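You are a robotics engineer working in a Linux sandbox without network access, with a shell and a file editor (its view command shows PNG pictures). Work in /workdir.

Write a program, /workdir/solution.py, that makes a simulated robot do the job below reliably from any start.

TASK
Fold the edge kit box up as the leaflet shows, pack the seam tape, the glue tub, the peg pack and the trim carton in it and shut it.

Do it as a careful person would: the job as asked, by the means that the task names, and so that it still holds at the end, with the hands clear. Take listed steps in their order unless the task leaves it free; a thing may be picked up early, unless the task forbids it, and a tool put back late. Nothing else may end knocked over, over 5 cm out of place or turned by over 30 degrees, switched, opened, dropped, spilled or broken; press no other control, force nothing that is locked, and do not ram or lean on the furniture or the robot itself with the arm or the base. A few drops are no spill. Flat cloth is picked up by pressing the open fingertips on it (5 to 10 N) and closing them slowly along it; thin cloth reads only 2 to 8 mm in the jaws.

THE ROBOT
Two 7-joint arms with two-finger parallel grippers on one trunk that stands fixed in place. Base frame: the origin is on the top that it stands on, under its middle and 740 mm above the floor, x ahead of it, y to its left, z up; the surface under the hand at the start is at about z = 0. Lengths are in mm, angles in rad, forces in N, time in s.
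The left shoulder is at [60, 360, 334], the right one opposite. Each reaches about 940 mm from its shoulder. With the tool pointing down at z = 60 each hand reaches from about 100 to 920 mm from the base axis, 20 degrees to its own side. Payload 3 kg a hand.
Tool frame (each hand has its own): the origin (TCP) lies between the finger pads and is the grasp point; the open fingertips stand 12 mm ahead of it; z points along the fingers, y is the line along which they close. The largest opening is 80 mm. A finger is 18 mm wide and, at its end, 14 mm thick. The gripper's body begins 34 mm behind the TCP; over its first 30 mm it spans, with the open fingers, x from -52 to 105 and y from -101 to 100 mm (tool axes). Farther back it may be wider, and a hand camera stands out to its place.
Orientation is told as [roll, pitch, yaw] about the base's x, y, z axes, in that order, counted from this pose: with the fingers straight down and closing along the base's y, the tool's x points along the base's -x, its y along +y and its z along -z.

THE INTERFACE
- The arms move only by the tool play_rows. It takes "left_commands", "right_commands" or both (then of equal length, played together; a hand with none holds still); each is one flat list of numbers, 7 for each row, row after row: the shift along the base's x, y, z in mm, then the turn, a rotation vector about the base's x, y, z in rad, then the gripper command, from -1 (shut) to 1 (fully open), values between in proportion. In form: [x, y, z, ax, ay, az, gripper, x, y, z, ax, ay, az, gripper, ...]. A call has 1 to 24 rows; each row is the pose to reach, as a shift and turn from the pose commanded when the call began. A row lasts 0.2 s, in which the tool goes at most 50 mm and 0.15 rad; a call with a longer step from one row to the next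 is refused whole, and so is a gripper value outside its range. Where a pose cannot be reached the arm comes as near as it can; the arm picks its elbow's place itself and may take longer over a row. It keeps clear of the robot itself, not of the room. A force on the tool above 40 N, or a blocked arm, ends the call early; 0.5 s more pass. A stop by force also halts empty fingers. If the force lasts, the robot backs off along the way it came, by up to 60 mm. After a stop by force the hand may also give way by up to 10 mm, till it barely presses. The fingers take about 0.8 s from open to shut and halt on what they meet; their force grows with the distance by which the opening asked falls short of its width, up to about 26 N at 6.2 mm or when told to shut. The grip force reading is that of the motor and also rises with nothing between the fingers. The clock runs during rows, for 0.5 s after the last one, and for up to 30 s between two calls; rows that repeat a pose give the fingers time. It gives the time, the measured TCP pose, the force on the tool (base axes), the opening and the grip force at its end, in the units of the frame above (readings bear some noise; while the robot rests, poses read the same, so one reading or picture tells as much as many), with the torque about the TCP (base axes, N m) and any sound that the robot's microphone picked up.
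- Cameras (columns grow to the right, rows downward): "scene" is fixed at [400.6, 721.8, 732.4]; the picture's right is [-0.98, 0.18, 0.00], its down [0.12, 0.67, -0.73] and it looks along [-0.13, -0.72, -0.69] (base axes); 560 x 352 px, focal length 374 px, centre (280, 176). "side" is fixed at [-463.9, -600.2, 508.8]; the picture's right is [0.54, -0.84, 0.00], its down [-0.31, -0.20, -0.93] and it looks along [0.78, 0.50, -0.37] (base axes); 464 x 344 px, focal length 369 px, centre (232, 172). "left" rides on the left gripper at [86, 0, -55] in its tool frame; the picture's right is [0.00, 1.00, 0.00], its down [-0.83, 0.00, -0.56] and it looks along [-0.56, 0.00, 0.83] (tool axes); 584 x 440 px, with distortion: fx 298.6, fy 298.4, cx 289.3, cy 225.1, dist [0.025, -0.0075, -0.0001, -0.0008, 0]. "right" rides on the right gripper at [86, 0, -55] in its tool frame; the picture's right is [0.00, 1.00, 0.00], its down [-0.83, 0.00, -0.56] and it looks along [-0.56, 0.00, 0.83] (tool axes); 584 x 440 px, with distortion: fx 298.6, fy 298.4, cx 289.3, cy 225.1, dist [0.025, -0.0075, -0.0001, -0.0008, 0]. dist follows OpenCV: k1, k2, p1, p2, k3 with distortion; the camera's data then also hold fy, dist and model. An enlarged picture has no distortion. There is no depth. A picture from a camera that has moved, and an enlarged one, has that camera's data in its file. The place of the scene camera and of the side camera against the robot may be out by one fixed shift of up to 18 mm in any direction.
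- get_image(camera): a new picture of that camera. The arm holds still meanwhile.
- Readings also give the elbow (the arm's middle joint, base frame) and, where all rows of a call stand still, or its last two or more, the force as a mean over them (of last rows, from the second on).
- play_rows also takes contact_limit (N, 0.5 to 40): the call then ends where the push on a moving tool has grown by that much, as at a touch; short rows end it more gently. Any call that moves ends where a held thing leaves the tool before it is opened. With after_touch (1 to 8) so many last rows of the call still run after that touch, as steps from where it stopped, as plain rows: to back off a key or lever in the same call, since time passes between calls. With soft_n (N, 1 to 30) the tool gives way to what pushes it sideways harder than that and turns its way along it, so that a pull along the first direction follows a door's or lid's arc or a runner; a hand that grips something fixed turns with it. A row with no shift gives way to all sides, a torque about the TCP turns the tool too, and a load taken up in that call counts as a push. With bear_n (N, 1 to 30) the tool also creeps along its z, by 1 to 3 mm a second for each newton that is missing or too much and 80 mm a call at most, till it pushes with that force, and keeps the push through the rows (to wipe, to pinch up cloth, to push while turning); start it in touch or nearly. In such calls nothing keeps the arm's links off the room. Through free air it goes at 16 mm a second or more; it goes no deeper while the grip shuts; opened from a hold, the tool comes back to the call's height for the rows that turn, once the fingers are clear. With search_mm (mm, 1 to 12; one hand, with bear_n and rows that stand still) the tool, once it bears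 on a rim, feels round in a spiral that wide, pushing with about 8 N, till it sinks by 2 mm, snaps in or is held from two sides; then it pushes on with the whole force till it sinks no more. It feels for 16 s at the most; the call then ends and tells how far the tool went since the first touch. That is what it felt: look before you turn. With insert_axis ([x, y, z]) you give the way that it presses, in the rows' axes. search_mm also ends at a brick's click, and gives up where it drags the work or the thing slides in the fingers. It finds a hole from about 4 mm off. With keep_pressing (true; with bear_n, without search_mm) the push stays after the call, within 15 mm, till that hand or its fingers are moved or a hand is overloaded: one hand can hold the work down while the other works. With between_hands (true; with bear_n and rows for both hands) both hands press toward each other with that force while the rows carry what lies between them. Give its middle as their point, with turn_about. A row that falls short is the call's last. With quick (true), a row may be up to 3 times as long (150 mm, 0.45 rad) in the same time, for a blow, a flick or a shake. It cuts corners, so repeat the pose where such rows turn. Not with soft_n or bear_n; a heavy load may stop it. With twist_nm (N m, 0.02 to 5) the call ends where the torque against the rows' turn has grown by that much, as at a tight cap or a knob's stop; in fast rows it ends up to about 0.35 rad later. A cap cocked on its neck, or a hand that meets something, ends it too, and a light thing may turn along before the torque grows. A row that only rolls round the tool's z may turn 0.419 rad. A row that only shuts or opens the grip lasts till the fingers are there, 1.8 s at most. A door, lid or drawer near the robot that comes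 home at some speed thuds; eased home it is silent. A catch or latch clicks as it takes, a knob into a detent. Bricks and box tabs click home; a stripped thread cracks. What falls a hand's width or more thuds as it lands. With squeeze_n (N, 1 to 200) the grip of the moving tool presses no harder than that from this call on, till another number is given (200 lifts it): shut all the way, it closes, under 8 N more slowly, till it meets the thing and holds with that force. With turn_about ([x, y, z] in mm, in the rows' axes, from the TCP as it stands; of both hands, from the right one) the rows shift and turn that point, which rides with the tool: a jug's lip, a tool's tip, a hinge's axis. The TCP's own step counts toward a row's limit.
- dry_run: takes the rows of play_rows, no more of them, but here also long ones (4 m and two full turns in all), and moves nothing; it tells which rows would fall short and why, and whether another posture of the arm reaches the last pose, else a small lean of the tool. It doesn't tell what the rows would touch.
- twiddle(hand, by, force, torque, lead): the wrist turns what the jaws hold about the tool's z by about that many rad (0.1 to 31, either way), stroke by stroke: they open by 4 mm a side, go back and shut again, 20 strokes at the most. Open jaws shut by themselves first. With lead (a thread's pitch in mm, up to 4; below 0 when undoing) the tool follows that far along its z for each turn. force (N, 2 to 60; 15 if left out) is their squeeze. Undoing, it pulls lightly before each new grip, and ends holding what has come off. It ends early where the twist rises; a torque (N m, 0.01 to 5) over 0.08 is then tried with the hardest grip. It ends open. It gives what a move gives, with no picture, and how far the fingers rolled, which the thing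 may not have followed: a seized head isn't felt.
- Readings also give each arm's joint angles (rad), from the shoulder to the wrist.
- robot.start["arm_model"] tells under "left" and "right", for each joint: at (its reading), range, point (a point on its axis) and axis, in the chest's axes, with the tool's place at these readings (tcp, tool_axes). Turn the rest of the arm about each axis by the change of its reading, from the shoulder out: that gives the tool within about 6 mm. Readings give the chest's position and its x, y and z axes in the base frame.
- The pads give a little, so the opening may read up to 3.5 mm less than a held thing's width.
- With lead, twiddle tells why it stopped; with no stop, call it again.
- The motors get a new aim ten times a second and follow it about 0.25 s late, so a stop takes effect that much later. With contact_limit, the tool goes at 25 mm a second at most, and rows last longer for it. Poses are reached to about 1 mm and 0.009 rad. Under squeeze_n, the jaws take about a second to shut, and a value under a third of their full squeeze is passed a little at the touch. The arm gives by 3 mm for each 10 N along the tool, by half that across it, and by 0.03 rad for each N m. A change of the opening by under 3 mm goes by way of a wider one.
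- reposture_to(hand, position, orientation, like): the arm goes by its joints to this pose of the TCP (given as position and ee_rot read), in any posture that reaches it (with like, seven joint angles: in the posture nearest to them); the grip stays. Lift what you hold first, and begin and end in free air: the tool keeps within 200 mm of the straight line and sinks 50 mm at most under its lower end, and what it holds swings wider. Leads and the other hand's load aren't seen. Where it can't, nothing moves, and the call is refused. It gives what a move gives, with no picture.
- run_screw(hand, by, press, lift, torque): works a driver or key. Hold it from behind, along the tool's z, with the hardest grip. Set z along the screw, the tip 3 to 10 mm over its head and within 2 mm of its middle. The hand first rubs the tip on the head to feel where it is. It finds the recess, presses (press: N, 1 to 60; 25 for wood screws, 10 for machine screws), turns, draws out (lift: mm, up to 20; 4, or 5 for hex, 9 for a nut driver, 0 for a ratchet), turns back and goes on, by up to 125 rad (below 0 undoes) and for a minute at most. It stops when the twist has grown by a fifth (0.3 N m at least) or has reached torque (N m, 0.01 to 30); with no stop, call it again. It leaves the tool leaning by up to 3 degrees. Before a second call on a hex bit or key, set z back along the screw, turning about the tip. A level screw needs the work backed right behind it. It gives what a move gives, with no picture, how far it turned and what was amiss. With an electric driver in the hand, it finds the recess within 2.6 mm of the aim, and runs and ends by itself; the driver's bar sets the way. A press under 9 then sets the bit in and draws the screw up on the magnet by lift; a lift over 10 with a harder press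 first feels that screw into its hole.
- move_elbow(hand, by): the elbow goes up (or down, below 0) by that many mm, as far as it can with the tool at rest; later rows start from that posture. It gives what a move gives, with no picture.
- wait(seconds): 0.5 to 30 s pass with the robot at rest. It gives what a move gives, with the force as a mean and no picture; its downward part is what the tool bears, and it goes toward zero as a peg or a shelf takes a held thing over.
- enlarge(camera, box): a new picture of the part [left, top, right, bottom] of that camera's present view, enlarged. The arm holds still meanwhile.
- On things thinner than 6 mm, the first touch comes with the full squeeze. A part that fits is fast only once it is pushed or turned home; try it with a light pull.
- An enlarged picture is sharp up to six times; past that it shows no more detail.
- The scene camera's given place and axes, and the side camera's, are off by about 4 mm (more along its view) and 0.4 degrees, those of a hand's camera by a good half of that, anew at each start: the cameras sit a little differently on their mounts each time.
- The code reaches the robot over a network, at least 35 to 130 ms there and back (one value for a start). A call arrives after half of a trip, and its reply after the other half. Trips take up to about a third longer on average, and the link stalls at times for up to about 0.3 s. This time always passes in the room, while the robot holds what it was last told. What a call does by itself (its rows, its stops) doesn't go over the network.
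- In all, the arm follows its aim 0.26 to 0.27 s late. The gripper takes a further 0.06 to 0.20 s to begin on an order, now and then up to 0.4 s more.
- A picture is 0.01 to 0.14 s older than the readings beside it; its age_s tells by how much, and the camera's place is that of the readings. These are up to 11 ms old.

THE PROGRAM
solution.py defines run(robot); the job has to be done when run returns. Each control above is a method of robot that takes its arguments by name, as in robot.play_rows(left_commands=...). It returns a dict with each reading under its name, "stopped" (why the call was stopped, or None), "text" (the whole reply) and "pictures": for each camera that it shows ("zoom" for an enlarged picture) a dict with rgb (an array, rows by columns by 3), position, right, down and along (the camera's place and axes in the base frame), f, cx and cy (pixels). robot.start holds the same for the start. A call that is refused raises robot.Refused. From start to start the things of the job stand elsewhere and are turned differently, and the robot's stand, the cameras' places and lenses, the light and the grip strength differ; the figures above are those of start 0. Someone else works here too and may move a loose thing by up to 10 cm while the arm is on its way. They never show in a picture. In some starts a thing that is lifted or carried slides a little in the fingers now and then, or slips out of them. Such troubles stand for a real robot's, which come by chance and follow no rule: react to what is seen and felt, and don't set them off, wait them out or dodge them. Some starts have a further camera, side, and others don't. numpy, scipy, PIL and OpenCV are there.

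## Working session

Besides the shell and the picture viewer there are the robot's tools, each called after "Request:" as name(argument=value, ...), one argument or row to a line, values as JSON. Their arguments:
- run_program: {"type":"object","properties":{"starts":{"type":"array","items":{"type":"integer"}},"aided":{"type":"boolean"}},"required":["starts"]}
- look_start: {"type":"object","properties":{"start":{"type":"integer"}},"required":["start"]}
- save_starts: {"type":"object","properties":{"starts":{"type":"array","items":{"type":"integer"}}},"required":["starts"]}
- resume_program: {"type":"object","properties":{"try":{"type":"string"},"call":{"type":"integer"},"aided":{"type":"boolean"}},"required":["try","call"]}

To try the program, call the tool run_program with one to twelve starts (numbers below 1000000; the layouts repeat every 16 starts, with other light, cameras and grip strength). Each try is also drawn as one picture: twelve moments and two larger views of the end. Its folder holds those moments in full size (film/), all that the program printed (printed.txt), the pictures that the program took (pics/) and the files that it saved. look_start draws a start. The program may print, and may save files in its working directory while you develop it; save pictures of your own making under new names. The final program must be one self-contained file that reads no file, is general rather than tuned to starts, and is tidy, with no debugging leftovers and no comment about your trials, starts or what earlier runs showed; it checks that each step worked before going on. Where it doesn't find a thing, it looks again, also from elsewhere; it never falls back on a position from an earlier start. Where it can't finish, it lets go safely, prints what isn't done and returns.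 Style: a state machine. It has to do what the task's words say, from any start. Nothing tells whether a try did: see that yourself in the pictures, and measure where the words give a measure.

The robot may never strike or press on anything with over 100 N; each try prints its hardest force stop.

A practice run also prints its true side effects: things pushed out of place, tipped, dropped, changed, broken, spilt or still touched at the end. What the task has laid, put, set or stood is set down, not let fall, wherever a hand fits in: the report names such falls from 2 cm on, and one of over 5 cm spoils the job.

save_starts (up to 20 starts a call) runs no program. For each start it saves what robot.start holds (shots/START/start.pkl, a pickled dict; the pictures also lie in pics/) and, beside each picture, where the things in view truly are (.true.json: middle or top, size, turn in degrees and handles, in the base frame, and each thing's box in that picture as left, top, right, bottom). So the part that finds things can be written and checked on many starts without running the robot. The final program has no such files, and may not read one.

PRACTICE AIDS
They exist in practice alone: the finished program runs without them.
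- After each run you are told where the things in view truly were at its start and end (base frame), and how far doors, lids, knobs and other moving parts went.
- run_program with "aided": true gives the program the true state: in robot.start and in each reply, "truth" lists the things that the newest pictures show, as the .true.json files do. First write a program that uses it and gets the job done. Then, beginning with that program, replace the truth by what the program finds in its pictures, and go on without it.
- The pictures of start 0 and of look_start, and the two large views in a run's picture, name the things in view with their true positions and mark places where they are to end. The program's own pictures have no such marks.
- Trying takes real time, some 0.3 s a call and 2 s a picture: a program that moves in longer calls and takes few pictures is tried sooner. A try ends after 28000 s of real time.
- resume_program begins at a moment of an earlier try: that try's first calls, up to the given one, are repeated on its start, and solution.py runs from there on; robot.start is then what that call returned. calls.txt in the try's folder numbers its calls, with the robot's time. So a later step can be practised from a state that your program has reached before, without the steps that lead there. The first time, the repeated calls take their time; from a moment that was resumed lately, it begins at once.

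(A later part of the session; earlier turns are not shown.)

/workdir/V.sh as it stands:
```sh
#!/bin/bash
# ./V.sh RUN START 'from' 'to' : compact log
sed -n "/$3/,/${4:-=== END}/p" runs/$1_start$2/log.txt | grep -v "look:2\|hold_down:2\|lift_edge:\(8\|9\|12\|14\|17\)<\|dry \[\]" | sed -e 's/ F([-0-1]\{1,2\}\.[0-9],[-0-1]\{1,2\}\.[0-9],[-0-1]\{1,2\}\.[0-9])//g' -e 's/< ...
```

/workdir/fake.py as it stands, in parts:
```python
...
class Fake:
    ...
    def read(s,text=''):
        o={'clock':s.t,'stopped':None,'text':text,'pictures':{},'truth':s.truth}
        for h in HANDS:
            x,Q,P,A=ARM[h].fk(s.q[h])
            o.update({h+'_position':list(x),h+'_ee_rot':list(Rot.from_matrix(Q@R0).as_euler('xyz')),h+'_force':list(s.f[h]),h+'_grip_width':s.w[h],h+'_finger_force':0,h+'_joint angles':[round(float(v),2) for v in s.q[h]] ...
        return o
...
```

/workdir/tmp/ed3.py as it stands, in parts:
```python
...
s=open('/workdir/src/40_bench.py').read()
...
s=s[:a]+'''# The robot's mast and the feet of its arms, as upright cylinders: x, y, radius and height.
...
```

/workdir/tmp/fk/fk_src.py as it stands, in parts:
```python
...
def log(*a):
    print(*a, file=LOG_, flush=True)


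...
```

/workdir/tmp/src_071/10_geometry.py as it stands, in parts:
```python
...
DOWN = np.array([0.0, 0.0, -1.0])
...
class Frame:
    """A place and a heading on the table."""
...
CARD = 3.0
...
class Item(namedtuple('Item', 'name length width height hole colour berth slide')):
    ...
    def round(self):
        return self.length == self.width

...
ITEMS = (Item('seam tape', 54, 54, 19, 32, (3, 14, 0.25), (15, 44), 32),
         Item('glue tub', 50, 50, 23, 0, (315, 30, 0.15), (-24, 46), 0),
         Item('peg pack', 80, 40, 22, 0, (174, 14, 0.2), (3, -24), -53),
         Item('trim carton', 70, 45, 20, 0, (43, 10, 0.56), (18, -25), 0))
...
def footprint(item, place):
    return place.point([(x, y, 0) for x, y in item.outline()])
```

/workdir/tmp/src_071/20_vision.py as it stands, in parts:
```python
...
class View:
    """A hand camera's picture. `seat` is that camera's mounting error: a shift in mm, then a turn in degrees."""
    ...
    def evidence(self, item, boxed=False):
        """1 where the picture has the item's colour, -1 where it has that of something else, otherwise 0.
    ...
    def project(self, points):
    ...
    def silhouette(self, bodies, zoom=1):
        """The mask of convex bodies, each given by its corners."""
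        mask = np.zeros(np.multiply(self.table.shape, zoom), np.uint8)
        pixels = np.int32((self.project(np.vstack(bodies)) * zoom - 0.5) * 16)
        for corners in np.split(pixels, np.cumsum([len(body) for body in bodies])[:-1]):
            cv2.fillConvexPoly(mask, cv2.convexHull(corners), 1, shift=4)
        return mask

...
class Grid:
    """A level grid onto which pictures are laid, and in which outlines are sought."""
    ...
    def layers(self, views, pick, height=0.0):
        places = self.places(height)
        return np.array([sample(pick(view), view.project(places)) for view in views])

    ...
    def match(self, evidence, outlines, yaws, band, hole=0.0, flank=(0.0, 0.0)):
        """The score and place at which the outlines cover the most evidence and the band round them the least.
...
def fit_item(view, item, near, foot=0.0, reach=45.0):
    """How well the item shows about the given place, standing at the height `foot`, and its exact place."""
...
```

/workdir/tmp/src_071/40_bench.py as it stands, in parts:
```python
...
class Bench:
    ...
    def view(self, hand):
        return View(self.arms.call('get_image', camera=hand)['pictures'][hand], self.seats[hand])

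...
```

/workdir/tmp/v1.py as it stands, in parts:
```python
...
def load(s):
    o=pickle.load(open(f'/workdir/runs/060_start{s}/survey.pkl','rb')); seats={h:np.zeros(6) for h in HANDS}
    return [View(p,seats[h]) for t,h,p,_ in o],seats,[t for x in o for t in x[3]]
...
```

```bash
cd /workdir && for s in 18 29 28 21 24 31 26; do echo "--- $s"; W=150 ./V.sh 071 $s '=== shut the lid' | tail -10; done
```

```text
--- 18
557 shut_lid:27   L(-9,91,32) w40.1 | BW=90 FL=75 LID=66 (316,-61,-9)
558 shut_lid:30   L(-9,92,32) F(-0,3,-0) w39.9 R(33,-75,58) F(1,-1,4) w0.2 | BW=88 FL=103 LID=78 (315,-62,-9)
559 shut_lid:31   L(-9,92,32) F(-0,3,0) w39.9 R(33,-75,57) F(0,-1,8) w0.2 |  (315,-62,-9)
560 shut_lid:32   L(-14,19,95) w40.1 R(33,-75,57) F(0,-2,9) w0.2 | FL=99 LID=80 BW=86 (315,-62,-9)
561 shut_lid:33   L(-14,10,62) F(-7,5,23) w40.0 R(33,-75,56) F(0,-2,8) w0.2 | LID=87 FL=109 (315,-62,-9)
562 shut_lid:35   L(-14,7,62) F(-3,0,21) w40.0 R(32,-124,93) w0.2 | LID=85 BW=90 (315,-62,-9)
563 shut_lid:36 wait  L(-14,7,62) F(-2,0,21) w40.0 |  (315,-62,-9)
564 shut_lid:37   L(-16,8,71) w40.2 | LID=87 BW=87 FL=91 (315,-62,-10)
  FIT ok 0.1s (315,-63,-9) n197 0.89 err(-0,-0,0) BW=86/87 LID=88/87
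=== END state=None call 570 real 1579
--- 29
616 shut_lid:27   L(-8,91,33) F(0,2,0) w40.7 | FL=74 (317,-60,-7)
617 shut_lid:30   R(32,-78,57) w0.1 | FL=98 LID=76 (317,-61,-7)
618 shut_lid:31   L(-8,92,33) F(-0,2,-0) w40.6 R(32,-78,55) F(-1,-1,7) w0.1 |  (317,-62,-7)
619 shut_lid:32   L(-15,19,96) w40.6 R(32,-78,55) w0.1 | FL=93 LID=80 BW=86 (317,-61,-7)
620 shut_lid:33   L(-15,9,57) w40.6 R(32,-78,55) F(-1,-1,8) w0.1 | LID=92 FL=88 BW=87 (317,-61,-7)
621 shut_lid:35   R(30,-127,93) w0.1 |  (317,-61,-7)
622 shut_lid:36 wait  |  (317,-61,-7)
623 shut_lid:37   L(-15,9,71) w40.6 |  (317,-61,-7)
  FIT ok 0.1s (317,-62,-7) n228 0.93 err(0,-0,-0) BW=107/87 LID=92/92
=== END state=None call 629 real 1623
--- 28
584 shut_lid:27   L(-9,91,32) w40.3 | FL=71 (318,-59,-8)
585 shut_lid:30   R(33,-79,57) w0.2 | FL=98 LID=76 (318,-60,-8)
586 shut_lid:31   L(-8,92,33) w40.3 R(33,-79,55) F(-2,-1,8) w0.2 | LID=77 (318,-60,-8)
587 shut_lid:32   L(-14,18,96) w40.3 R(34,-79,55) F(-2,-0,9) w0.2 | FL=92 LID=80 BW=86 (318,-60,-8)
588 shut_lid:33   L(-14,9,56) w40.3 R(34,-79,55) F(-1,-2,10) w0.2 | LID=92 FL=87 BW=87 LBE=90 (319,-60,-8)
589 shut_lid:35   R(32,-128,93) w0.2 |  (319,-60,-8)
590 shut_lid:36 wait  |  (319,-60,-8)
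591 shut_lid:37   L(-14,8,71) w40.3 |  (319,-60,-8)
  FIT ok 0.1s (320,-61,-8) n244 0.95 err(1,-0,-0) BW=109/87 LID=93/92
=== END state=None call 597 real 1605
--- 21
597 shut_lid:27   L(-8,91,33) w40.2 | FL=69 (315,-63,-9)
598 shut_lid:30   L(-8,92,33) F(-0,2,-0) w40.2 R(34,-78,57) F(1,-2,0) w0.0 | BW=89 FL=99 LID=77 (314,-63,-9)
599 shut_lid:31   L(-8,92,33) F(-0,2,-0) w40.2 R(35,-77,55) F(-1,-2,8) w0.0 |  (314,-63,-9)
600 shut_lid:32   L(-13,18,95) w40.4 R(35,-77,55) F(-1,-3,10) w0.0 | FL=94 LID=81 BW=86 (314,-63,-9)
601 shut_lid:33   L(-13,9,60) w40.4 R(35,-78,55) F(-0,-2,8) w0.0 | LID=89 FL=90 (314,-63,-9)
602 shut_lid:35   R(35,-127,92) w0.0 | LID=93 FL=87 (314,-63,-9)
603 shut_lid:36 wait  |  (314,-63,-9)
604 shut_lid:37   L(-13,9,70) w40.4 |  (314,-63,-9)
  FIT ok 0.1s (314,-63,-9) n221 0.97 err(-0,0,-0) BW=99/87 LID=92/93
=== END state=None call 610 real 1546
--- 24
562 shut_lid:27   L(-7,91,31) w40.3 | FL=72 (315,-59,-8)
563 shut_lid:30   R(34,-78,57) w0.0 | FL=100 LID=76 (315,-60,-8)
564 shut_lid:31   L(-6,92,31) F(-0,2,-0) w40.0 R(34,-78,55) F(-1,-1,8) w0.0 | LID=77 (315,-60,-8)
565 shut_lid:32   L(-12,18,96) w40.1 R(34,-78,55) F(-2,-0,10) w0.0 | FL=94 LID=81 BW=86 (315,-60,-8)
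566 shut_lid:33   L(-13,9,54) w40.0 R(34,-78,55) F(-1,-1,9) w0.0 | LID=94 FL=86 BW=88 LBE=90 (315,-60,-8)
567 shut_lid:35   R(33,-127,92) w0.0 |  (315,-60,-8)
568 shut_lid:36 wait  |  (315,-60,-8)
569 shut_lid:37   L(-14,8,70) w40.0 |  (315,-60,-8)
  FIT ok 0.2s (316,-61,-8) n241 0.95 err(0,-0,0) BW=87/88 LID=92/94
=== END state=None call 575 real 1561
--- 31
579 shut_lid:27   L(-11,91,32) F(-0,2,-0) w39.9 R(35,-85,91) w0.0 | BW=90 FL=76 LID=64 (314,-65,-9)
580 shut_lid:30   L(-10,91,32) F(-0,2,1) w39.9 R(34,-77,57) F(1,-1,3) w0.0 | BW=89 FL=102 LID=76 (314,-66,-8)
581 shut_lid:31   L(-11,91,32) F(-0,2,0) w39.9 R(34,-76,56) F(0,-1,8) w0.0 |  (314,-66,-9)
582 shut_lid:32   L(-15,19,96) w40.0 R(34,-76,56) F(0,-1,9) w0.0 | FL=97 LID=80 BW=86 (314,-66,-9)
583 shut_lid:33   L(-16,10,61) F(-3,2,16) w40.0 R(34,-78,55) F(-0,-5,9) w0.0 | LID=89 FL=90 LW=89 (314,-66,-9)
584 shut_lid:35   R(34,-126,92) w0.0 | LID=93 FL=86 (314,-65,-9)
585 shut_lid:36 wait  |  (314,-65,-9)
586 shut_lid:37   L(-16,9,71) w40.0 |  (314,-65,-9)
  FIT ok 0.1s (314,-67,-9) n223 0.96 err(-0,-1,0) BW=109/88 LID=92/93
=== END state=None call 592 real 1568
--- 26
677 shut_lid:27   L(-7,91,32) F(0,2,0) w39.5 |  (312,-64,-9)
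678 shut_lid:30   R(36,-77,57) F(-0,-2,1) w0.0 | FL=101 LID=76 (310,-65,-9)
679 shut_lid:31   L(-6,91,32) F(-0,2,-0) w39.5 R(36,-77,56) F(-2,-1,8) w0.0 |  (310,-65,-9)
680 shut_lid:32   L(-11,17,94) w39.5 R(36,-77,56) F(-2,-1,10) w0.0 | LID=80 FL=96 BW=86 (310,-65,-9)
681 shut_lid:33   L(-11,10,60) F(-1,3,16) w39.8 R(36,-78,55) F(-2,-3,9) w0.0 | LID=89 FL=90 LBE=89 (310,-65,-9)
682 shut_lid:35   R(36,-126,92) w0.0 | LID=93 FL=86 (310,-65,-9)
683 shut_lid:36 wait  |  (310,-65,-9)
684 shut_lid:37   L(-11,8,69) w39.5 |  (310,-65,-9)
  FIT ok 0.1s (309,-67,-9) n218 0.94 err(-0,-2,-0) BW=102/88 LID=89/93
=== END state=None call 690 real 1865
```

View /workdir/runs/071_start27/film.png

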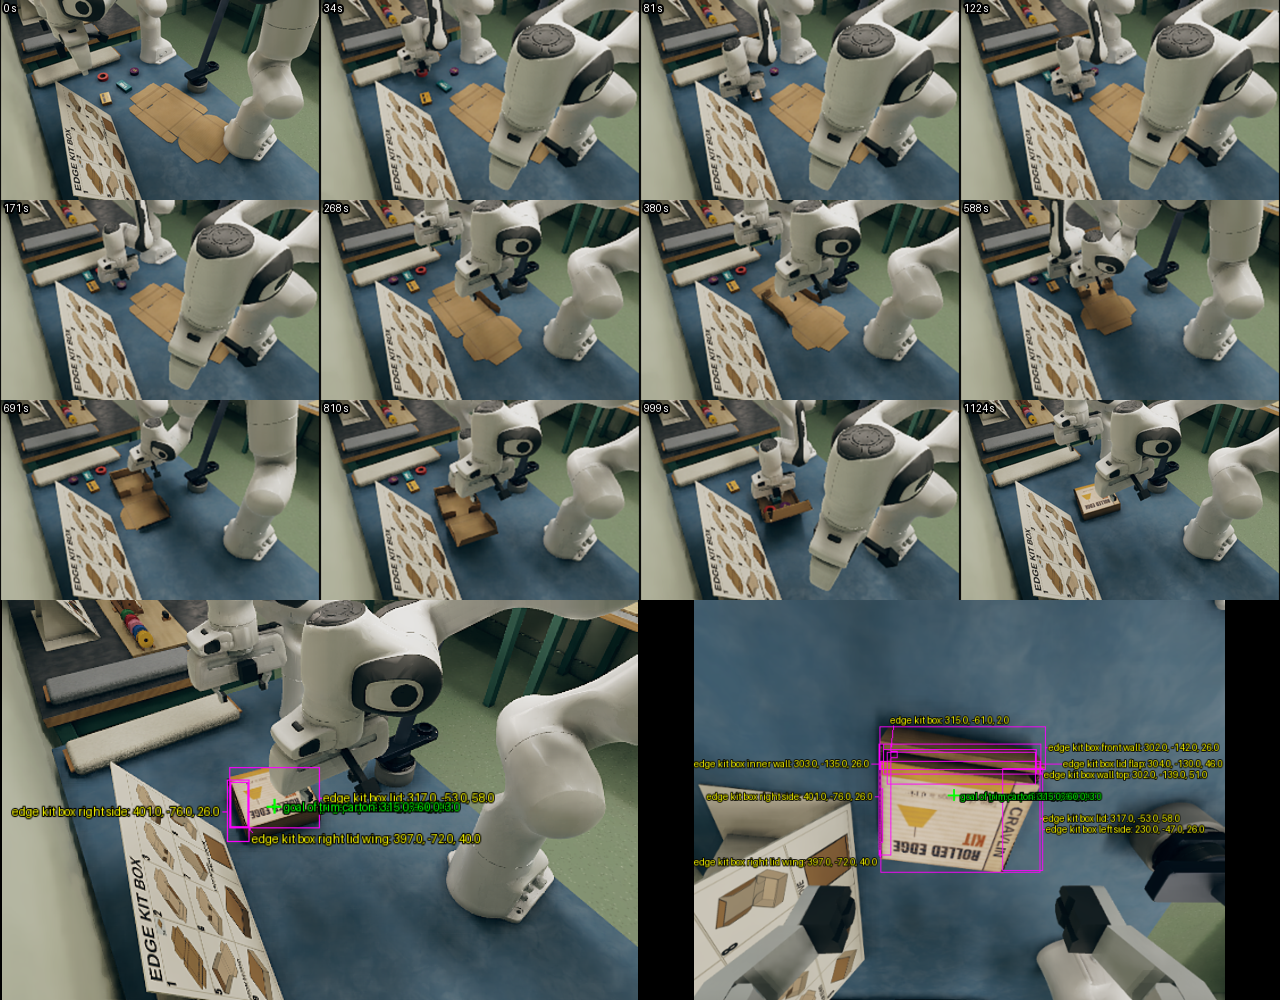

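```bash
cd /workdir && for s in 27 18 29 28 21 24 31 26; do echo "--- $s"; grep -h "SPOT.*inbox" runs/071_start$s/log.txt | sed 's/pic.*//' | cut -c1-150; done; W=150 ./V.sh 071 27 '=== pack the peg' '=== shut' | tail -70
```

```text
--- 27
  SPOT seam tape 1.61 (344.0,-231.1,0.0) moved(-2.0,-1.0) err(-1.0,-0.1) 0 z[32.0, 51.0] tilt0 inbox(58.2,-166.3) 
  SPOT seam tape 1.86 (370.3,-22.0,0.0) moved(1.0,-0.0) err(0.3,1.0) 0 z[3.0, 22.0] tilt0 inbox(48.0,44.2) 
  SPOT glue tub 1.07 (345.5,-220.9,0.0) moved(-1.0,9.0) err(-1.5,9.1) 0 z[31.0, 55.0] tilt0 inbox(57.5,-156.3) 
  SPOT glue tub 1.63 (298.3,-15.6,0.0) moved(-2.0,-8.0) err(-0.7,-0.6) 0 z[3.0, 26.0] tilt0 inbox(-24.6,37.8) 
  SPOT glue tub 1.65 (299.3,-7.6,0.0) moved(-1.0,0.0) err(-0.7,-0.6) 0 z[3.0, 26.0] tilt0 inbox(-25.0,45.8) 
  SPOT peg pack 1.24 (345.5,-228.4,82.0) moved(-1.0,2.0) err(0.5,9.6) 2 z[32.0, 54.0] tilt0 inbox(58.7,-163.2) 
  SPOT peg pack 1.82 (260.5,-77.5,79.0) moved(-2.0,-5.0) err(-0.5,1.5) -1 z[3.0, 25.0] tilt0 inbox(-51.1,-29.3) 
  SPOT trim carton 0.90 (345.5,-230.3,81.0) moved(-1.0,0.0) err(-0.5,0.7) 1 z[32.0, 53.0] tilt0 inbox(59.0,-165.2) 
  SPOT trim carton 1.71 (329.4,-85.1,79.0) moved(0.0,0.0) err(0.4,0.9) -1 z[3.0, 23.0] tilt0 inbox(18.0,-25.0) 
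--- 18
  SPOT seam tape 1.79 (349.2,-232.3,0.0) moved(1.0,-1.0) err(0.2,-0.3) 0 z[32.0, 51.0] tilt0 inbox(61.2,-165.8) 
  SPOT seam tape 1.82 (372.5,-23.1,0.0) moved(2.0,0.0) err(0.5,1.9) 0 z[3.0, 22.0] tilt0 inbox(49.0,44.3) 
  SPOT glue tub 1.32 (347.7,-239.4,0.0) moved(-1.0,-8.0) err(-1.3,-8.4) 0 z[30.0, 53.0] tilt0 inbox(60.3,-173.1) 
  SPOT glue tub 1.64 (302.1,-1.3,0.0) moved(1.0,8.0) err(0.1,-1.3) 0 z[3.0, 26.0] tilt0 inbox(-24.3,54.1) 
  SPOT glue tub 1.63 (301.1,-8.3,0.0) moved(0.0,1.0) err(-0.9,-0.3) 0 z[3.0, 26.0] tilt0 inbox(-24.2,47.0) 
  SPOT peg pack 1.55 (348.0,-231.3,80.0) moved(1.0,-1.0) err(0.0,-1.3) 0 z[32.0, 55.0] tilt0 inbox(61.2,-165.8) 
  SPOT peg pack 1.83 (261.2,-71.3,80.0) moved(-2.0,1.0) err(0.2,0.7) 0 z[3.0, 25.0] tilt0 inbox(-52.1,-23.4) 
  SPOT trim carton 1.30 (345.6,-234.4,80.0) moved(-1.0,-4.0) err(-0.4,-0.4) 1 z[33.0, 53.0] tilt0 inbox(59.7,-169.1) 
  SPOT trim carton 1.67 (329.8,-84.2,78.0) moved(0.0,1.0) err(-0.2,0.8) -1 z[3.0, 23.0] tilt0 inbox(17.8,-24.0) 
--- 29
  SPOT seam tape 1.72 (348.7,-229.8,0.0) moved(-1.0,1.0) err(-1.3,0.2) 0 z[33.0, 52.0] tilt0 inbox(58.9,-164.2) 
  SPOT seam tape 1.85 (372.4,-23.4,0.0) moved(2.0,-1.0) err(-0.6,0.6) 0 z[3.0, 22.0] tilt0 inbox(49.1,43.3) 
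  SPOT glue tub 1.33 (345.1,-234.6,0.0) moved(-5.0,-4.0) err(-3.9,-7.6) 0 z[31.0, 54.0] tilt0 inbox(55.7,-169.7) 
  SPOT glue tub 1.63 (301.0,-4.8,0.0) moved(0.0,4.0) err(-1.0,-2.8) 0 z[3.0, 26.0] tilt0 inbox(-24.6,49.9) 
  SPOT peg pack 1.40 (347.0,-236.6,80.0) moved(-3.0,-6.0) err(-4.0,-7.6) 0 z[30.0, 52.0] tilt0 inbox(58.0,-171.4) 
  SPOT peg pack 1.91 (265.0,-62.9,80.0) moved(1.0,11.0) err(-0.0,0.1) 0 z[3.0, 25.0] tilt0 inbox(-50.8,-13.0) 
  SPOT peg pack 1.90 (265.0,-63.9,80.0) moved(0.0,-1.0) err(-0.0,-0.9) 0 z[3.0, 25.0] tilt0 inbox(-50.6,-14.0) 
  SPOT trim carton 1.21 (347.7,-231.7,80.0) moved(-2.0,-1.0) err(-2.3,-4.7) -1 z[31.0, 52.0] tilt0 inbox(58.2,-166.3) 
  SPOT trim carton 1.74 (331.8,-83.8,81.0) moved(1.0,2.0) err(-0.2,-0.8) 0 z[3.0, 23.0] tilt0 inbox(18.7,-22.9) 
--- 28
  SPOT seam tape 1.77 (351.3,-232.8,0.0) moved(-1.0,-3.0) err(0.3,-1.8) 0 z[32.0, 51.0] tilt0 inbox(59.5,-168.1) 
  SPOT seam tape 1.88 (345.0,-67.0,0.0) moved(1.0,1.0) err(1.0,0.0) 0 z[3.0, 22.0] tilt0 inbox(27.0,-5.5) 
  SPOT seam tape 1.84 (374.7,-21.3,0.0) moved(2.0,-0.0) err(0.7,0.7) 0 z[3.0, 22.0] tilt0 inbox(49.0,44.3) 
  SPOT glue tub 1.22 (353.4,-233.6,0.0) moved(1.0,-4.0) err(1.4,-5.6) 0 z[32.0, 55.0] tilt0 inbox(61.6,-168.8) 
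  SPOT glue tub 1.65 (303.1,-3.9,0.0) moved(0.0,4.0) err(-0.9,-0.9) 0 z[3.0, 26.0] tilt0 inbox(-24.6,49.9) 
  SPOT peg pack 1.40 (352.5,-233.7,82.0) moved(0.0,-4.0) err(-0.5,-5.7) 1 z[32.0, 54.0] tilt0 inbox(60.6,-168.9) 
  SPOT peg pack 1.90 (267.2,-66.0,82.0) moved(1.0,7.0) err(1.2,-0.0) 1 z[3.0, 25.0] tilt0 inbox(-50.1,-16.9) 
  SPOT trim carton 1.22 (351.6,-234.5,81.0) moved(-1.0,-5.0) err(-1.4,-4.5) 0 z[31.0, 52.0] tilt0 inbox(59.8,-170.1) 
  SPOT trim carton 1.73 (335.2,-79.7,81.0) moved(2.0,5.0) err(1.2,0.3) 0 z[3.0, 23.0] tilt0 inbox(19.2,-19.7) 
--- 21
  SPOT seam tape 1.62 (346.2,-235.4,0.0) moved(-1.0,-3.0) err(-0.8,-1.4) 0 z[32.0, 51.0] tilt0 inbox(59.5,-168.1) 
  SPOT seam tape 1.82 (371.4,-20.2,0.0) moved(2.0,4.0) err(0.4,1.8) 0 z[3.0, 22.0] tilt0 inbox(48.3,48.3) 
  SPOT glue tub 1.26 (344.8,-238.7,0.0) moved(-3.0,-6.0) err(-3.2,-5.7) 0 z[31.0, 54.0] tilt0 inbox(58.0,-171.4) 
  SPOT glue tub 1.67 (301.2,-4.6,0.0) moved(1.0,6.0) err(-0.8,-0.6) 0 z[3.0, 26.0] tilt0 inbox(-24.0,52.1) 
  SPOT peg pack 1.48 (346.8,-236.5,80.0) moved(-1.0,-4.0) err(-1.2,-3.5) 0 z[32.0, 54.0] tilt0 inbox(59.7,-169.1) 
  SPOT peg pack 1.90 (262.9,-70.1,80.0) moved(0.0,5.0) err(-0.1,0.9) 0 z[3.0, 25.0] tilt0 inbox(-50.8,-19.1) 
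  SPOT trim carton 1.20 (346.5,-234.5,80.0) moved(-1.0,-2.0) err(-0.5,-2.5) 0 z[32.0, 52.0] tilt0 inbox(59.3,-167.1) 
  SPOT trim carton 1.75 (329.6,-85.5,79.0) moved(0.0,2.0) err(0.6,1.5) -1 z[3.0, 23.0] tilt0 inbox(17.7,-23.0) 
--- 24
  SPOT seam tape 1.69 (349.4,-230.0,0.0) moved(0.0,0.0) err(0.4,0.0) 0 z[33.0, 52.0] tilt0 inbox(60.0,-165.0) 
  SPOT seam tape 1.84 (372.7,-22.6,0.0) moved(2.0,-1.0) err(0.7,0.4) 0 z[3.0, 22.0] tilt0 inbox(49.1,43.3) 
  SPOT glue tub 1.22 (347.6,-232.7,0.0) moved(-2.0,-3.0) err(-2.4,-3.7) 0 z[32.0, 55.0] tilt0 inbox(58.5,-168.3) 
  SPOT glue tub 1.54 (302.2,-4.8,0.0) moved(1.0,3.0) err(0.2,-0.8) 0 z[3.0, 26.0] tilt0 inbox(-23.5,49.1) 
  SPOT peg pack 1.36 (347.5,-233.0,80.0) moved(-2.0,-3.0) err(-1.5,-4.0) -1 z[31.0, 54.0] tilt0 inbox(58.5,-168.3) 
  SPOT peg pack 1.89 (263.9,-69.0,80.0) moved(0.0,4.0) err(-0.1,0.0) 0 z[3.0, 25.0] tilt0 inbox(-50.7,-20.1) 
  SPOT trim carton 0.89 (350.5,-233.8,80.0) moved(1.0,-4.0) err(0.5,-4.8) -2 z[32.0, 52.0] tilt0 inbox(61.6,-168.8) 
  SPOT trim carton 1.68 (331.9,-79.9,82.0) moved(1.0,5.0) err(0.9,1.1) 0 z[3.0, 23.0] tilt0 inbox(18.2,-19.9) 
--- 31
  SPOT seam tape 1.70 (347.3,-235.6,0.0) moved(0.0,-1.0) err(-0.7,-2.6) 0 z[32.0, 51.0] tilt0 inbox(60.2,-166.0) 
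  SPOT seam tape 1.80 (370.3,-22.2,0.0) moved(2.0,4.0) err(-0.7,-0.2) 0 z[3.0, 22.0] tilt0 inbox(48.3,48.3) 
  SPOT glue tub 1.36 (346.9,-238.7,0.0) moved(-1.0,-4.0) err(-1.1,-4.7) 0 z[33.0, 56.0] tilt0 inbox(59.7,-169.1) 
  SPOT glue tub 1.68 (298.0,-5.9,0.0) moved(-1.0,7.0) err(-2.0,-1.9) 0 z[3.0, 26.0] tilt0 inbox(-26.1,52.7) 
  SPOT peg pack 1.43 (346.4,-241.8,81.0) moved(-1.0,-7.0) err(-0.6,-5.8) 0 z[32.0, 54.0] tilt0 inbox(60.1,-172.1) 
  SPOT peg pack 1.89 (260.8,-74.8,80.0) moved(-1.0,3.0) err(-1.2,-0.8) 0 z[3.0, 25.0] tilt0 inbox(-51.5,-21.2) 
  SPOT trim carton 1.19 (346.5,-239.6,80.0) moved(-1.0,-5.0) err(-0.5,-5.6) -1 z[32.0, 52.0] tilt0 inbox(59.8,-170.1) 
  SPOT trim carton 1.77 (329.7,-84.7,80.0) moved(1.0,5.0) err(-0.3,-0.7) -1 z[3.0, 23.0] tilt0 inbox(18.2,-19.9) 
--- 26
  SPOT seam tape 1.63 (343.9,-237.7,0.0) moved(-2.0,-3.0) err(-1.1,-2.7) 0 z[32.0, 51.0] tilt0 inbox(58.5,-168.3) 
  SPOT seam tape 1.82 (369.3,-21.4,0.0) moved(2.0,5.0) err(-0.7,-0.4) 0 z[3.0, 22.0] tilt0 inbox(48.2,49.3) 
  SPOT glue tub 1.05 (346.5,-237.6,0.0) moved(0.0,-3.0) err(-0.5,-5.6) 0 z[32.0, 56.0] tilt0 inbox(60.5,-168.0) 
  SPOT glue tub 1.62 (297.1,-13.7,0.0) moved(-1.0,-1.0) err(-1.9,-2.7) 0 z[3.0, 26.0] tilt0 inbox(-24.8,44.9) 
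  SPOT peg pack 1.42 (344.2,-240.7,80.0) moved(-2.0,-6.0) err(-0.8,-4.7) -1 z[32.0, 54.0] tilt0 inbox(59.0,-171.2) 
  SPOT peg pack 1.88 (259.8,-71.6,80.0) moved(-1.0,6.0) err(-1.2,-0.6) 0 z[3.0, 25.0] tilt0 inbox(-52.0,-18.2) 
  SPOT trim carton 1.16 (346.2,-236.9,80.0) moved(0.0,-2.0) err(-0.8,-2.9) -1 z[33.0, 53.0] tilt0 inbox(60.3,-167.0) 
  SPOT trim carton 1.78 (328.7,-88.0,81.0) moved(1.0,2.0) err(-0.3,0.0) 0 z[3.0, 23.0] tilt0 inbox(18.7,-22.9) 
=== pack the peg pack | call 497 real 1343
498 get_at:3   L(-1,496,317) w80.0 |  (315,-57,-10)
500 take:3   R(447,-359,117) w56.0 |  
  SPOT peg pack 1.65 (451,-353,-90) moved(3,7) err(-1,7) 0 z[0, 22.0] tilt0
502 grasp:2   R(451,-353,35) w56.0 |  
503 grasp:3   R(451,-353,7) w56.0 |  
504 grasp:5   R(451,-353,7) w39.6 |  
505 convey:1   R(450,-353,39) w39.6 |  
506 convey:1   R(59,-165,39) w39.6 |  (315,-57,-9)
  SPOT peg pack 1.24 (345,-228,82) moved(-1,2) err(0,9) 2 z[32, 54.0] tilt0 inbox(58,-163)
508 convey:1   R(60,-163,69) w39.6 |  (315,-57,-9)
509 convey:1   R(2,-23,70) w39.6 |  (315,-57,-9)
510 lower:2   R(314,-81,18) w39.6 |  
511 lower:3   R(314,-81,10) w39.6 |   touch
512 release:1   R(2,-23,10) w47.7 |  (315,-57,-9)
513 stow:12   R(3,-23,42) w47.7 |  (315,-57,-9)
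514 slide:6   R(3,-23,42) w0.0 |  (315,-57,-9)
515 slide:7   R(43,-23,41) w0.0 |  (315,-57,-9)
516 slide:8   R(43,-24,11) w0.0 |  (315,-57,-9)
517 slide:10   R(-17,-24,11) w0.0 |  (315,-57,-9)
518 slide:11   R(-14,-24,11) w0.0 |  (315,-57,-9)
519 look_in:3   R(-14,-24,87) w0.0 |  (315,-57,-9)
520 look_in:6   R(0,0,170) w80.0 |  (315,-57,-10)
  SPOT peg pack 1.82 (260,-77,79) moved(-2,-5) err(-0,1) -1 z[3, 25.0] tilt0 inbox(-51,-29)
  FIT ok 0.1s (316,-57,-10) n228 0.93 err(0,0,0) BW=45/42 LID=5/9
=== pack the trim carton | call 525 real 1405
526 get_at:3   L(-1,495,317) w80.0 |  (315,-57,-10)
528 take:3   R(456,-272,118) w60.8 |  
  SPOT trim carton 1.84 (456,-271,-90) moved(0,1) err(0,1) 0 z[0, 20.0] tilt0
530 grasp:2   R(456,-270,35) w60.8 |  
531 grasp:3   R(455,-270,6) w60.8 |  
532 grasp:5   R(455,-270,6) w44.3 |  
533 convey:1   R(454,-270,39) w44.3 |  
534 convey:1   R(59,-164,39) w44.3 |  (315,-57,-9)
  SPOT trim carton 0.90 (345,-230,81) moved(-1,0) err(-0,0) 1 z[32, 53.0] tilt0 inbox(59,-165)
536 convey:1   R(60,-164,70) w44.3 |  (315,-57,-9)
537 convey:1   R(17,-24,70) w44.3 |  (315,-57,-9)
538 lower:2   R(329,-84,17) w44.3 |  
539 lower:3   R(329,-85,9) w44.3 |   touch
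540 release:1   R(18,-24,9) w53.4 |  (315,-57,-9)
541 stow:12   R(18,-24,41) w53.4 |  (315,-57,-9)
542 look_in:3   R(18,-25,88) w53.4 |  (315,-57,-9)
543 look_in:6   R(-0,0,170) w80.2 |  (315,-57,-10)
  SPOT trim carton 1.71 (329,-85,79) moved(0,0) err(0,0) -1 z[3, 23.0] tilt0 inbox(18,-25)
  FIT ok 0.1s (315,-57,-10) n238 0.94 err(-0,0,0) BW=45/42 LID=4/9
=== shut the lid | call 548 real 1458
```

```bash
cd /workdir && cat tmp/pc.py; ls runs/071_start27/pics | sed -n '1,6p;$p'; grep -n "SPOT peg pack" runs/071_start27/log.txt | tail -4; grep -n "SPOT glue" runs/071_start27/log.txt | tail -3; grep -n "SPOT glue" runs/071_start18/log.txt | tail -3
```

```text
"""pc.py RUN START callno... : the pictures of those calls with item evidence"""
import sys,pickle,json,glob; sys.path.insert(0,'/workdir')
exec(''.join(open(p).read() for p in sorted(glob.glob('/workdir/src/[1-4]*.py'))))
def load_pic(d,n):
    files=sorted(glob.glob(d+'/pics/*.png'),key=lambda f:int(f.split('/')[-1].split('_')[0]))
    calls=[int(l.split()[0]) for l in open(d+'/calls.txt') if 'get_image' in l]
    f=files[calls.index(n)-len(calls)]; j=json.load(open(f[:-4]+'.json')); j['rgb']=cv2.imread(f)[...,::-1]
    seats=pickle.load(open(d+'/snaps.pkl','rb'))[-1]['seats']
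    return View(j,np.array(seats['right' if 'right' in f else 'left'])),j['rgb'][...,::-1].copy()
if __name__=='__main__':
    rows=[]
    for a in sys.argv[1:]:
        run,start,n,k=a.split(',')
        v,im=load_pic(f'/workdir/runs/{run}_start{start}',int(n)); e=v.evidence(ITEMS[int(k)])
        rows.append(np.hstack([im,cv2.cvtColor(np.uint8(127+127*e),cv2.COLOR_GRAY2BGR)]))
    cv2.imwrite('/workdir/tmp/v.png',np.vstack(rows))
000_left.json
000_left.png
000_right.json
000_right.png
000_scene.json
000_scene.png
635_right.png
39:  SPOT peg pack 1.70 (451.0,-360.0,-90.0) moved(-1.0,0.0) err(-1.0,0.0) 0 z[0.0, 22.0] tilt0 pic [(43, 'right')]
483:  SPOT peg pack 1.65 (451.0,-353.0,-90.0) moved(3.0,7.0) err(-1.0,7.0) 0 z[0.0, 22.0] tilt0 pic [(501, 'right')]
489:  SPOT peg pack 1.24 (345.5,-228.4,82.0) moved(-1.0,2.0) err(0.5,9.6) 2 z[32.0, 54.0] tilt0 inbox(58.7,-163.2) pic [(507, 'right')]
503:  SPOT peg pack 1.82 (260.5,-77.5,79.0) moved(-2.0,-5.0) err(-0.5,1.5) -1 z[3.0, 25.0] tilt0 inbox(-51.1,-29.3) pic [(521, 'right')]
453:  SPOT glue tub 1.07 (345.5,-220.9,0.0) moved(-1.0,9.0) err(-1.5,9.1) 0 z[31.0, 55.0] tilt0 inbox(57.5,-156.3) pic [(471, 'right')]
462:  SPOT glue tub 1.63 (298.3,-15.6,0.0) moved(-2.0,-8.0) err(-0.7,-0.6) 0 z[3.0, 26.0] tilt0 inbox(-24.6,37.8) pic [(480, 'right')]
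475:  SPOT glue tub 1.65 (299.3,-7.6,0.0) moved(-1.0,0.0) err(-0.7,-0.6) 0 z[3.0, 26.0] tilt0 inbox(-25.0,45.8) pic [(493, 'right')]
455:  SPOT glue tub 1.32 (347.7,-239.4,0.0) moved(-1.0,-8.0) err(-1.3,-8.4) 0 z[30.0, 53.0] tilt0 inbox(60.3,-173.1) pic [(466, 'right')]
464:  SPOT glue tub 1.64 (302.1,-1.3,0.0) moved(1.0,8.0) err(0.1,-1.3) 0 z[3.0, 26.0] tilt0 inbox(-24.3,54.1) pic [(475, 'right')]
477:  SPOT glue tub 1.63 (301.1,-8.3,0.0) moved(0.0,1.0) err(-0.9,-0.3) 0 z[3.0, 26.0] tilt0 inbox(-24.2,47.0) pic [(488, 'right')]
```

```bash
cd /workdir && python3 tmp/pc.py 071,27,501,2 071,27,507,2 071,27,471,1 071,18,466,1 && python3 -c "
import cv2; im=cv2.imread('tmp/v.png'); cv2.imwrite('tmp/v.png',cv2.resize(im,None,fx=0.75,fy=0.75,interpolation=cv2.INTER_AREA))"
```

```text
(no output)
```

View /workdir/tmp/v.png

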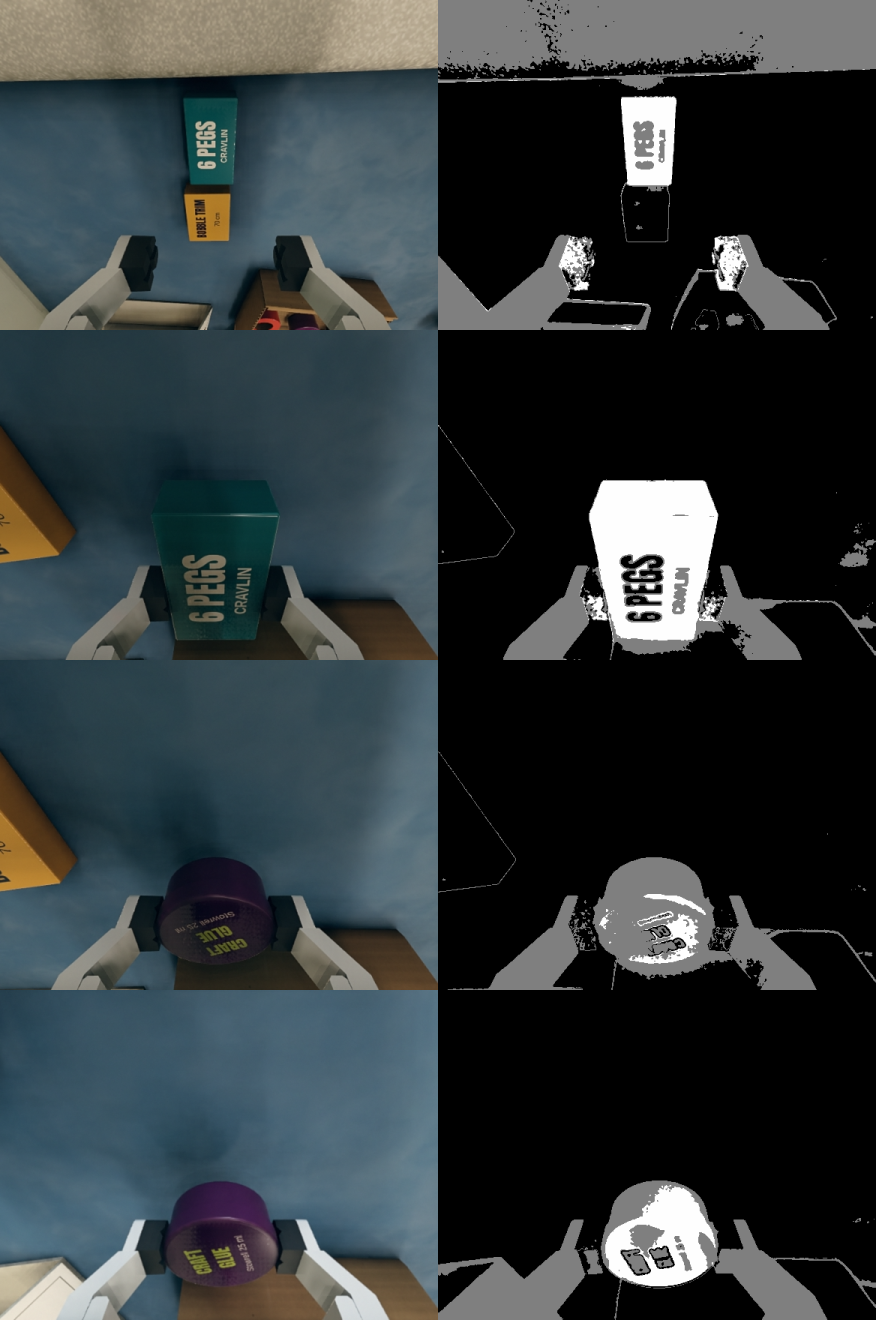

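```bash
cd /workdir && cat > tmp/spots.py <<'EOF'
"""collect SPOT cases -> tmp/spots.pkl"""
import sys,re,glob,pickle,json
cases=[]
for d in sorted(glob.glob('/workdir/runs/06[6-9]_start*')+glob.glob('/workdir/runs/07*_start*')):
    try:
        L=open(d+'/log.txt').read().splitlines()
        files=sorted(glob.glob(d+'/pics/*.png'),key=lambda f:int(f.split('/')[-1].split('_')[0]))
        calls=[int(l.split()[0]) for l in open(d+'/calls.txt') if 'get_image' in l]
        seats=pickle.load(open(d+'/snaps.pkl','rb'))[-1]['seats']
    except Exception as e: continue
    for l in L:
        m=re.match(r"  SPOT (\w+ \w+) (\S+) \((.*?)\) moved\((.*?)\) err\((.*?)\) (\S+) z\[(.*?),.*tilt(\d+)(.*)pic \[\((\d+)",l)
        if not m: continue
        f=lambda s:[float(x) for x in s.split(',')]
        p,mv,er=f(m[3]),f(m[4]),f(m[5])
        n=int(m[10])
        if n not in calls: continue
        k=calls.index(n)-len(calls)
        if -k>len(files): continue
        z=float(m[7])
        foot=0 if 'inbox' not in m[9] else 3 if z<10 else 32
        cases.append(dict(d=d,n=n,file=files[k],name=m[1],score=float(m[2]),near=(p[0]-mv[0],p[1]-mv[1],p[2]),true=(p[0]-er[0],p[1]-er[1],p[2]-float(m[6])),z=z,tilt=int(m[8]),foot=foot,seat=seats['right'],err=er))
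pickle.dump(cases,open('/workdir/tmp/spots.pkl','wb')); print(len(cases))
import numpy as np
for foot in (0,3,32):
    E=np.array([np.hypot(*c['err']) for c in cases if c['foot']==foot and c['score']>0.85 and c['tilt']<5]); print(foot,len(E),np.percentile(E,[50,90,97,100]).round(1))
EOF
python3 tmp/spots.py; nproc
```

```text
659
0 524 [1.  2.  2.8 8.1]
3 73 [1.  1.9 3.  4.7]
32 59 [3.7 7.5 8.8 9.6]
2
```

```bash
cd /workdir && cat > tmp/sp2.py <<'EOF'
import sys,pickle,json,glob,time; sys.path.insert(0,'/workdir')
exec(''.join(open(p).read() for p in sorted(glob.glob('/workdir/src/[1-4]*.py'))))
np.set_printoptions(precision=1,suppress=True,linewidth=200)
cases=pickle.load(open('/workdir/tmp/spots.pkl','rb')); I={i.name:i for i in ITEMS}
def load(c):
    j=json.load(open(c['file'][:-4]+'.json')); j['rgb']=cv2.imread(c['file'])[...,::-1]
    return View(j,np.array(c['seat']))
def refine(view,item,place,foot,w=0.3):
    ev=view.evidence(item,foot==CARD); ev+=w*(1-np.abs(ev))
    def cover(x):
        o=footprint(item,Frame(*x))
        return cv2.sumElems(ev*view.silhouette([np.vstack([o-foot*DOWN,o-(foot+item.height)*DOWN])]))[0]
    x=np.array([*place.o[:2],place.yaw]); best=cover(x)
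    for size in (4,2,1,1,0.5):
        for step in np.eye(3)[:2 if item.round else 3]*size:
            for s in (step,-step):
                for _ in range(5):
                    sc=cover(x+s)
                    if sc<best+1: break
                    x,best=x+s,sc
    return Frame(*x)
if __name__=='__main__':
  for foot in (32,3,0):
    R=[]
    cs=[c for c in cases if c['foot']==foot and c['score']>0.85 and c['tilt']<5]
    if foot==0: cs=[c for k,c in enumerate(cs) if k%4==0 or np.hypot(*c['err'])>2.7]
    for c in cs:
        v=load(c); item=I[c['name']]
        p0=Frame(c['true'][0]+c['err'][0],c['true'][1]+c['err'][1],c['near'][2])
        row=[np.hypot(*c['err'])]
        for w in (0,0.3,0.7):
            p=refine(v,item,p0,foot,w); row.append(np.linalg.norm(p.o[:2]-c['true'][:2]))
        R.append(row)
        if max(row[2],row[0])>4.5 and foot!=32 or row[2]>3.5: print('  ',c['d'][-11:],c['n'],c['name'],c['z'],np.array(row))
    print(foot,len(R),np.percentile(R,[50,90,97,100],axis=0).T.round(1).tolist())
EOF
time python3 tmp/sp2.py
```

```text
32 59 [[3.7, 7.5, 8.8, 9.6], [1.5, 2.8, 3.5, 5.7], [1.4, 2.7, 2.9, 3.3], [1.6, 2.8, 3.0, 3.4]]
   066_start11 456 glue tub 3.0 [1.5 5.5 5.5 5.5]
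   /068_start5 482 glue tub 3.0 [0.7 9.1 9.1 9.1]
   /068_start5 507 peg pack 3.0 [4.7 3.7 3.7 3.7]
   /069_start1 394 glue tub 3.0 [1.1 9.2 9.2 9.2]
   /069_start1 422 peg pack 3.0 [0.6 3.5 3.6 3.6]
   /069_start1 445 trim carton 3.0 [1.6 4.4 4.4 4.4]
   069_start10 494 glue tub 3.0 [2.9 5.3 5.3 5.3]
   069_start14 484 glue tub 3.0 [2.2 6.  5.  5. ]
   /069_start3 517 glue tub 3.0 [1.  3.6 3.6 3.4]
   /069_start3 530 glue tub 3.0 [0.9 8.2 8.2 8.2]
   /069_start4 512 glue tub 3.0 [1.1 5.6 5.6 1.3]
   /069_start7 424 glue tub 3.0 [1.  6.1 6.1 4.6]
   /069_start7 452 peg pack 3.0 [0.8 3.8 3.8 3.9]
   /069_start9 522 glue tub 3.0 [1.3 7.7 7.7 7.7]
   071_start18 475 glue tub 3.0 [1.3 6.7 6.7 6.7]
   071_start18 488 glue tub 3.0 [0.9 3.7 3.7 3.7]
   071_start18 539 trim carton 3.0 [0.8 5.3 5.3 5.3]
   071_start21 499 glue tub 3.0 [1.  7.9 7.4 7.4]
   071_start21 579 trim carton 3.0 [1.6 3.6 3.6 3.6]
   071_start24 492 glue tub 3.0 [0.8 8.2 8.2 8.2]
   071_start26 607 glue tub 3.0 [3.3 6.6 6.6 6.6]
   071_start27 480 glue tub 3.0 [0.9 8.4 8.4 8.4]
   071_start27 493 glue tub 3.0 [0.9 7.4 7.4 7.4]
   071_start27 521 peg pack 3.0 [1.6 4.  4.  4. ]
   071_start28 515 glue tub 3.0 [1.3 6.6 5.1 5.1]
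   071_start29 484 glue tub 3.0 [3.  6.8 6.8 3.4]
   071_start31 509 glue tub 3.0 [2.8 5.7 5.7 5.7]
3 73 [[1.0, 1.9, 3.0, 4.7], [2.7, 7.3, 8.4, 9.2], [2.6, 7.3, 8.4, 9.2], [2.6, 7.3, 8.4, 9.2]]
   /068_start5 29 peg pack 0.0 [2. 4. 4. 4.]
   069_start10 60 peg pack 0.0 [1.4 4.1 4.1 4.1]
   069_start10 502 peg pack 0.0 [8.1 4.1 4.1 4.1]
   069_start13 29 peg pack 0.0 [3.2 4.6 4.6 4.6]
   069_start14 492 peg pack 0.0 [1.  4.1 4.1 3.2]
   /069_start8 75 peg pack 0.0 [3.2 4.6 4.6 4.1]
   070_start16 127 peg pack 0.0 [1.  4.1 4.1 4.1]
   070_start18 43 peg pack 0.0 [4.  6.5 6.5 6.5]
   070_start28 74 peg pack 0.0 [1.4 4.1 4.1 3.6]
   071_start18 43 peg pack 0.0 [5. 6. 6. 6.]
   071_start24 500 peg pack 0.0 [1.  4.5 4.5 4.5]
   071_start27 43 peg pack 0.0 [1.  5.6 5.6 5.6]
   071_start27 501 peg pack 0.0 [7.1 6.1 6.1 6.1]
   071_start31 43 peg pack 0.0 [3.2 3.6 3.6 3.2]
0 146 [[1.0, 2.8, 3.7, 8.1], [1.1, 3.1, 4.6, 6.5], [1.1, 3.1, 4.6, 6.5], [1.1, 3.1, 4.6, 6.5]]
real	0m24.351s
user	0m24.003s
sys	0m0.468s
```

```bash
cd /workdir && cat > tmp/sp3.py <<'EOF'
exec(open('/workdir/tmp/sp2.py').read().split("if __name__")[0])
out=[]
for d,n in (('071_start27',501),('071_start27',43),('069_start10',502),('071_start18',43)):
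    c=[c for c in cases if c['d'].endswith(d) and c['n']==n][0]
    v=load(c); item=I[c['name']]; im=cv2.imread(c['file']); print(c['true'],c['err'],v.origin,c['seat'])
    im=cv2.resize(im,None,fx=3,fy=3,interpolation=cv2.INTER_CUBIC)
    o=footprint(item,Frame(*c['true']))
    for z in (0,item.height):
        uv=v.project(o-z*DOWN); cv2.polylines(im,[np.int32(uv*3)],True,(0,0,255) if z else (0,255,255),1)
    u,w=np.int32(uv.mean(0)*3); out.append(cv2.copyMakeBorder(im,300,300,300,300,0)[w+50:w+550,u+160:u+440])
cv2.imwrite('/workdir/tmp/v.png',np.hstack(out))
EOF
python3 tmp/sp3.py
```

```text
(452.0, -360.0, -90.0) [-1.0, 7.0] [ 446.3 -444.6  183.7] [0.4898848092648618, -2.0935471658861133, -2.9645753421575485, 0.03372056924880237, 0.12100180206252059, -0.12050957100977937]
(452.0, -360.0, -90.0) [-1.0, 0.0] [ 452.1 -446.2  183.5] [0.4898848092648618, -2.0935471658861133, -2.9645753421575485, 0.03372056924880237, 0.12100180206252059, -0.12050957100977937]
(468.0, -309.0, -90.0) [-1.0, 8.0] [ 467.5 -396.1  184.2] [0.8692624016600933, -0.19131544696133349, 1.5677350037056748, -0.03870509476242749, -0.1067492513129513, -0.06718121258171735]
(450.0, -363.0, -90.0) [0.0, 5.0] [ 452.2 -449.5  183.8] [-1.4536582092539259, -0.841515879268648, -4.117899520555508, -0.2566557851346626, -0.06954061554316557, 0.12016069706645419]
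```

View /workdir/tmp/v.png

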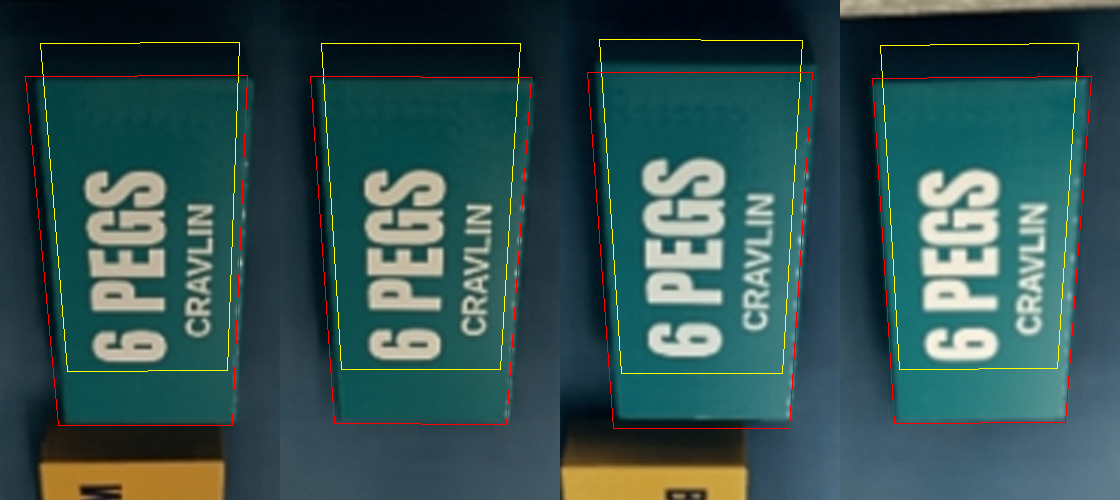

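```bash
cd /workdir && cat > tmp/sp4.py <<'EOF'
exec(open('/workdir/tmp/sp2.py').read().split("if __name__")[0])
out=[]
for d,n in (('071_start27',501),('071_start27',43),('069_start10',502),('071_start18',43)):
    c=[c for c in cases if c['d'].endswith(d) and c['n']==n][0]
    v=load(c); item=I[c['name']]; near=Frame(*c['near'])
    s,p=fit_item(v,item,near); print(s,p.o,p.yaw,c['true'])
    grid = Grid(near.o[:2] - 100, near.o[:2] + 100, 1.0)
    e=grid.layers([v], lambda view: view.evidence(item), item.height)[0]
    im=cv2.cvtColor(np.uint8(127+127*e),cv2.COLOR_GRAY2BGR); im=cv2.resize(im,None,fx=3,fy=3,interpolation=cv2.INTER_NEAREST)
    for f,col in ((p,(0,0,255)),(Frame(*c['true']),(0,200,0))):
        cv2.polylines(im,[np.int32(((footprint(item,f)[:,:2]-grid.low)[:,::-1]+0.5)*3)],True,col,1)
    out.append(im[180:420])
cv2.imwrite('/workdir/tmp/v.png',np.vstack(out))
EOF
python3 tmp/sp4.py
```

```text
1.645473837852478 [ 451. -353.    0.] -90 (452.0, -360.0, -90.0)
1.7017238140106201 [ 451. -360.    0.] -90 (452.0, -360.0, -90.0)
1.6090511083602905 [ 467. -301.    0.] -90 (468.0, -309.0, -90.0)
1.653710961341858 [ 450. -358.    0.] -90 (450.0, -363.0, -90.0)
```

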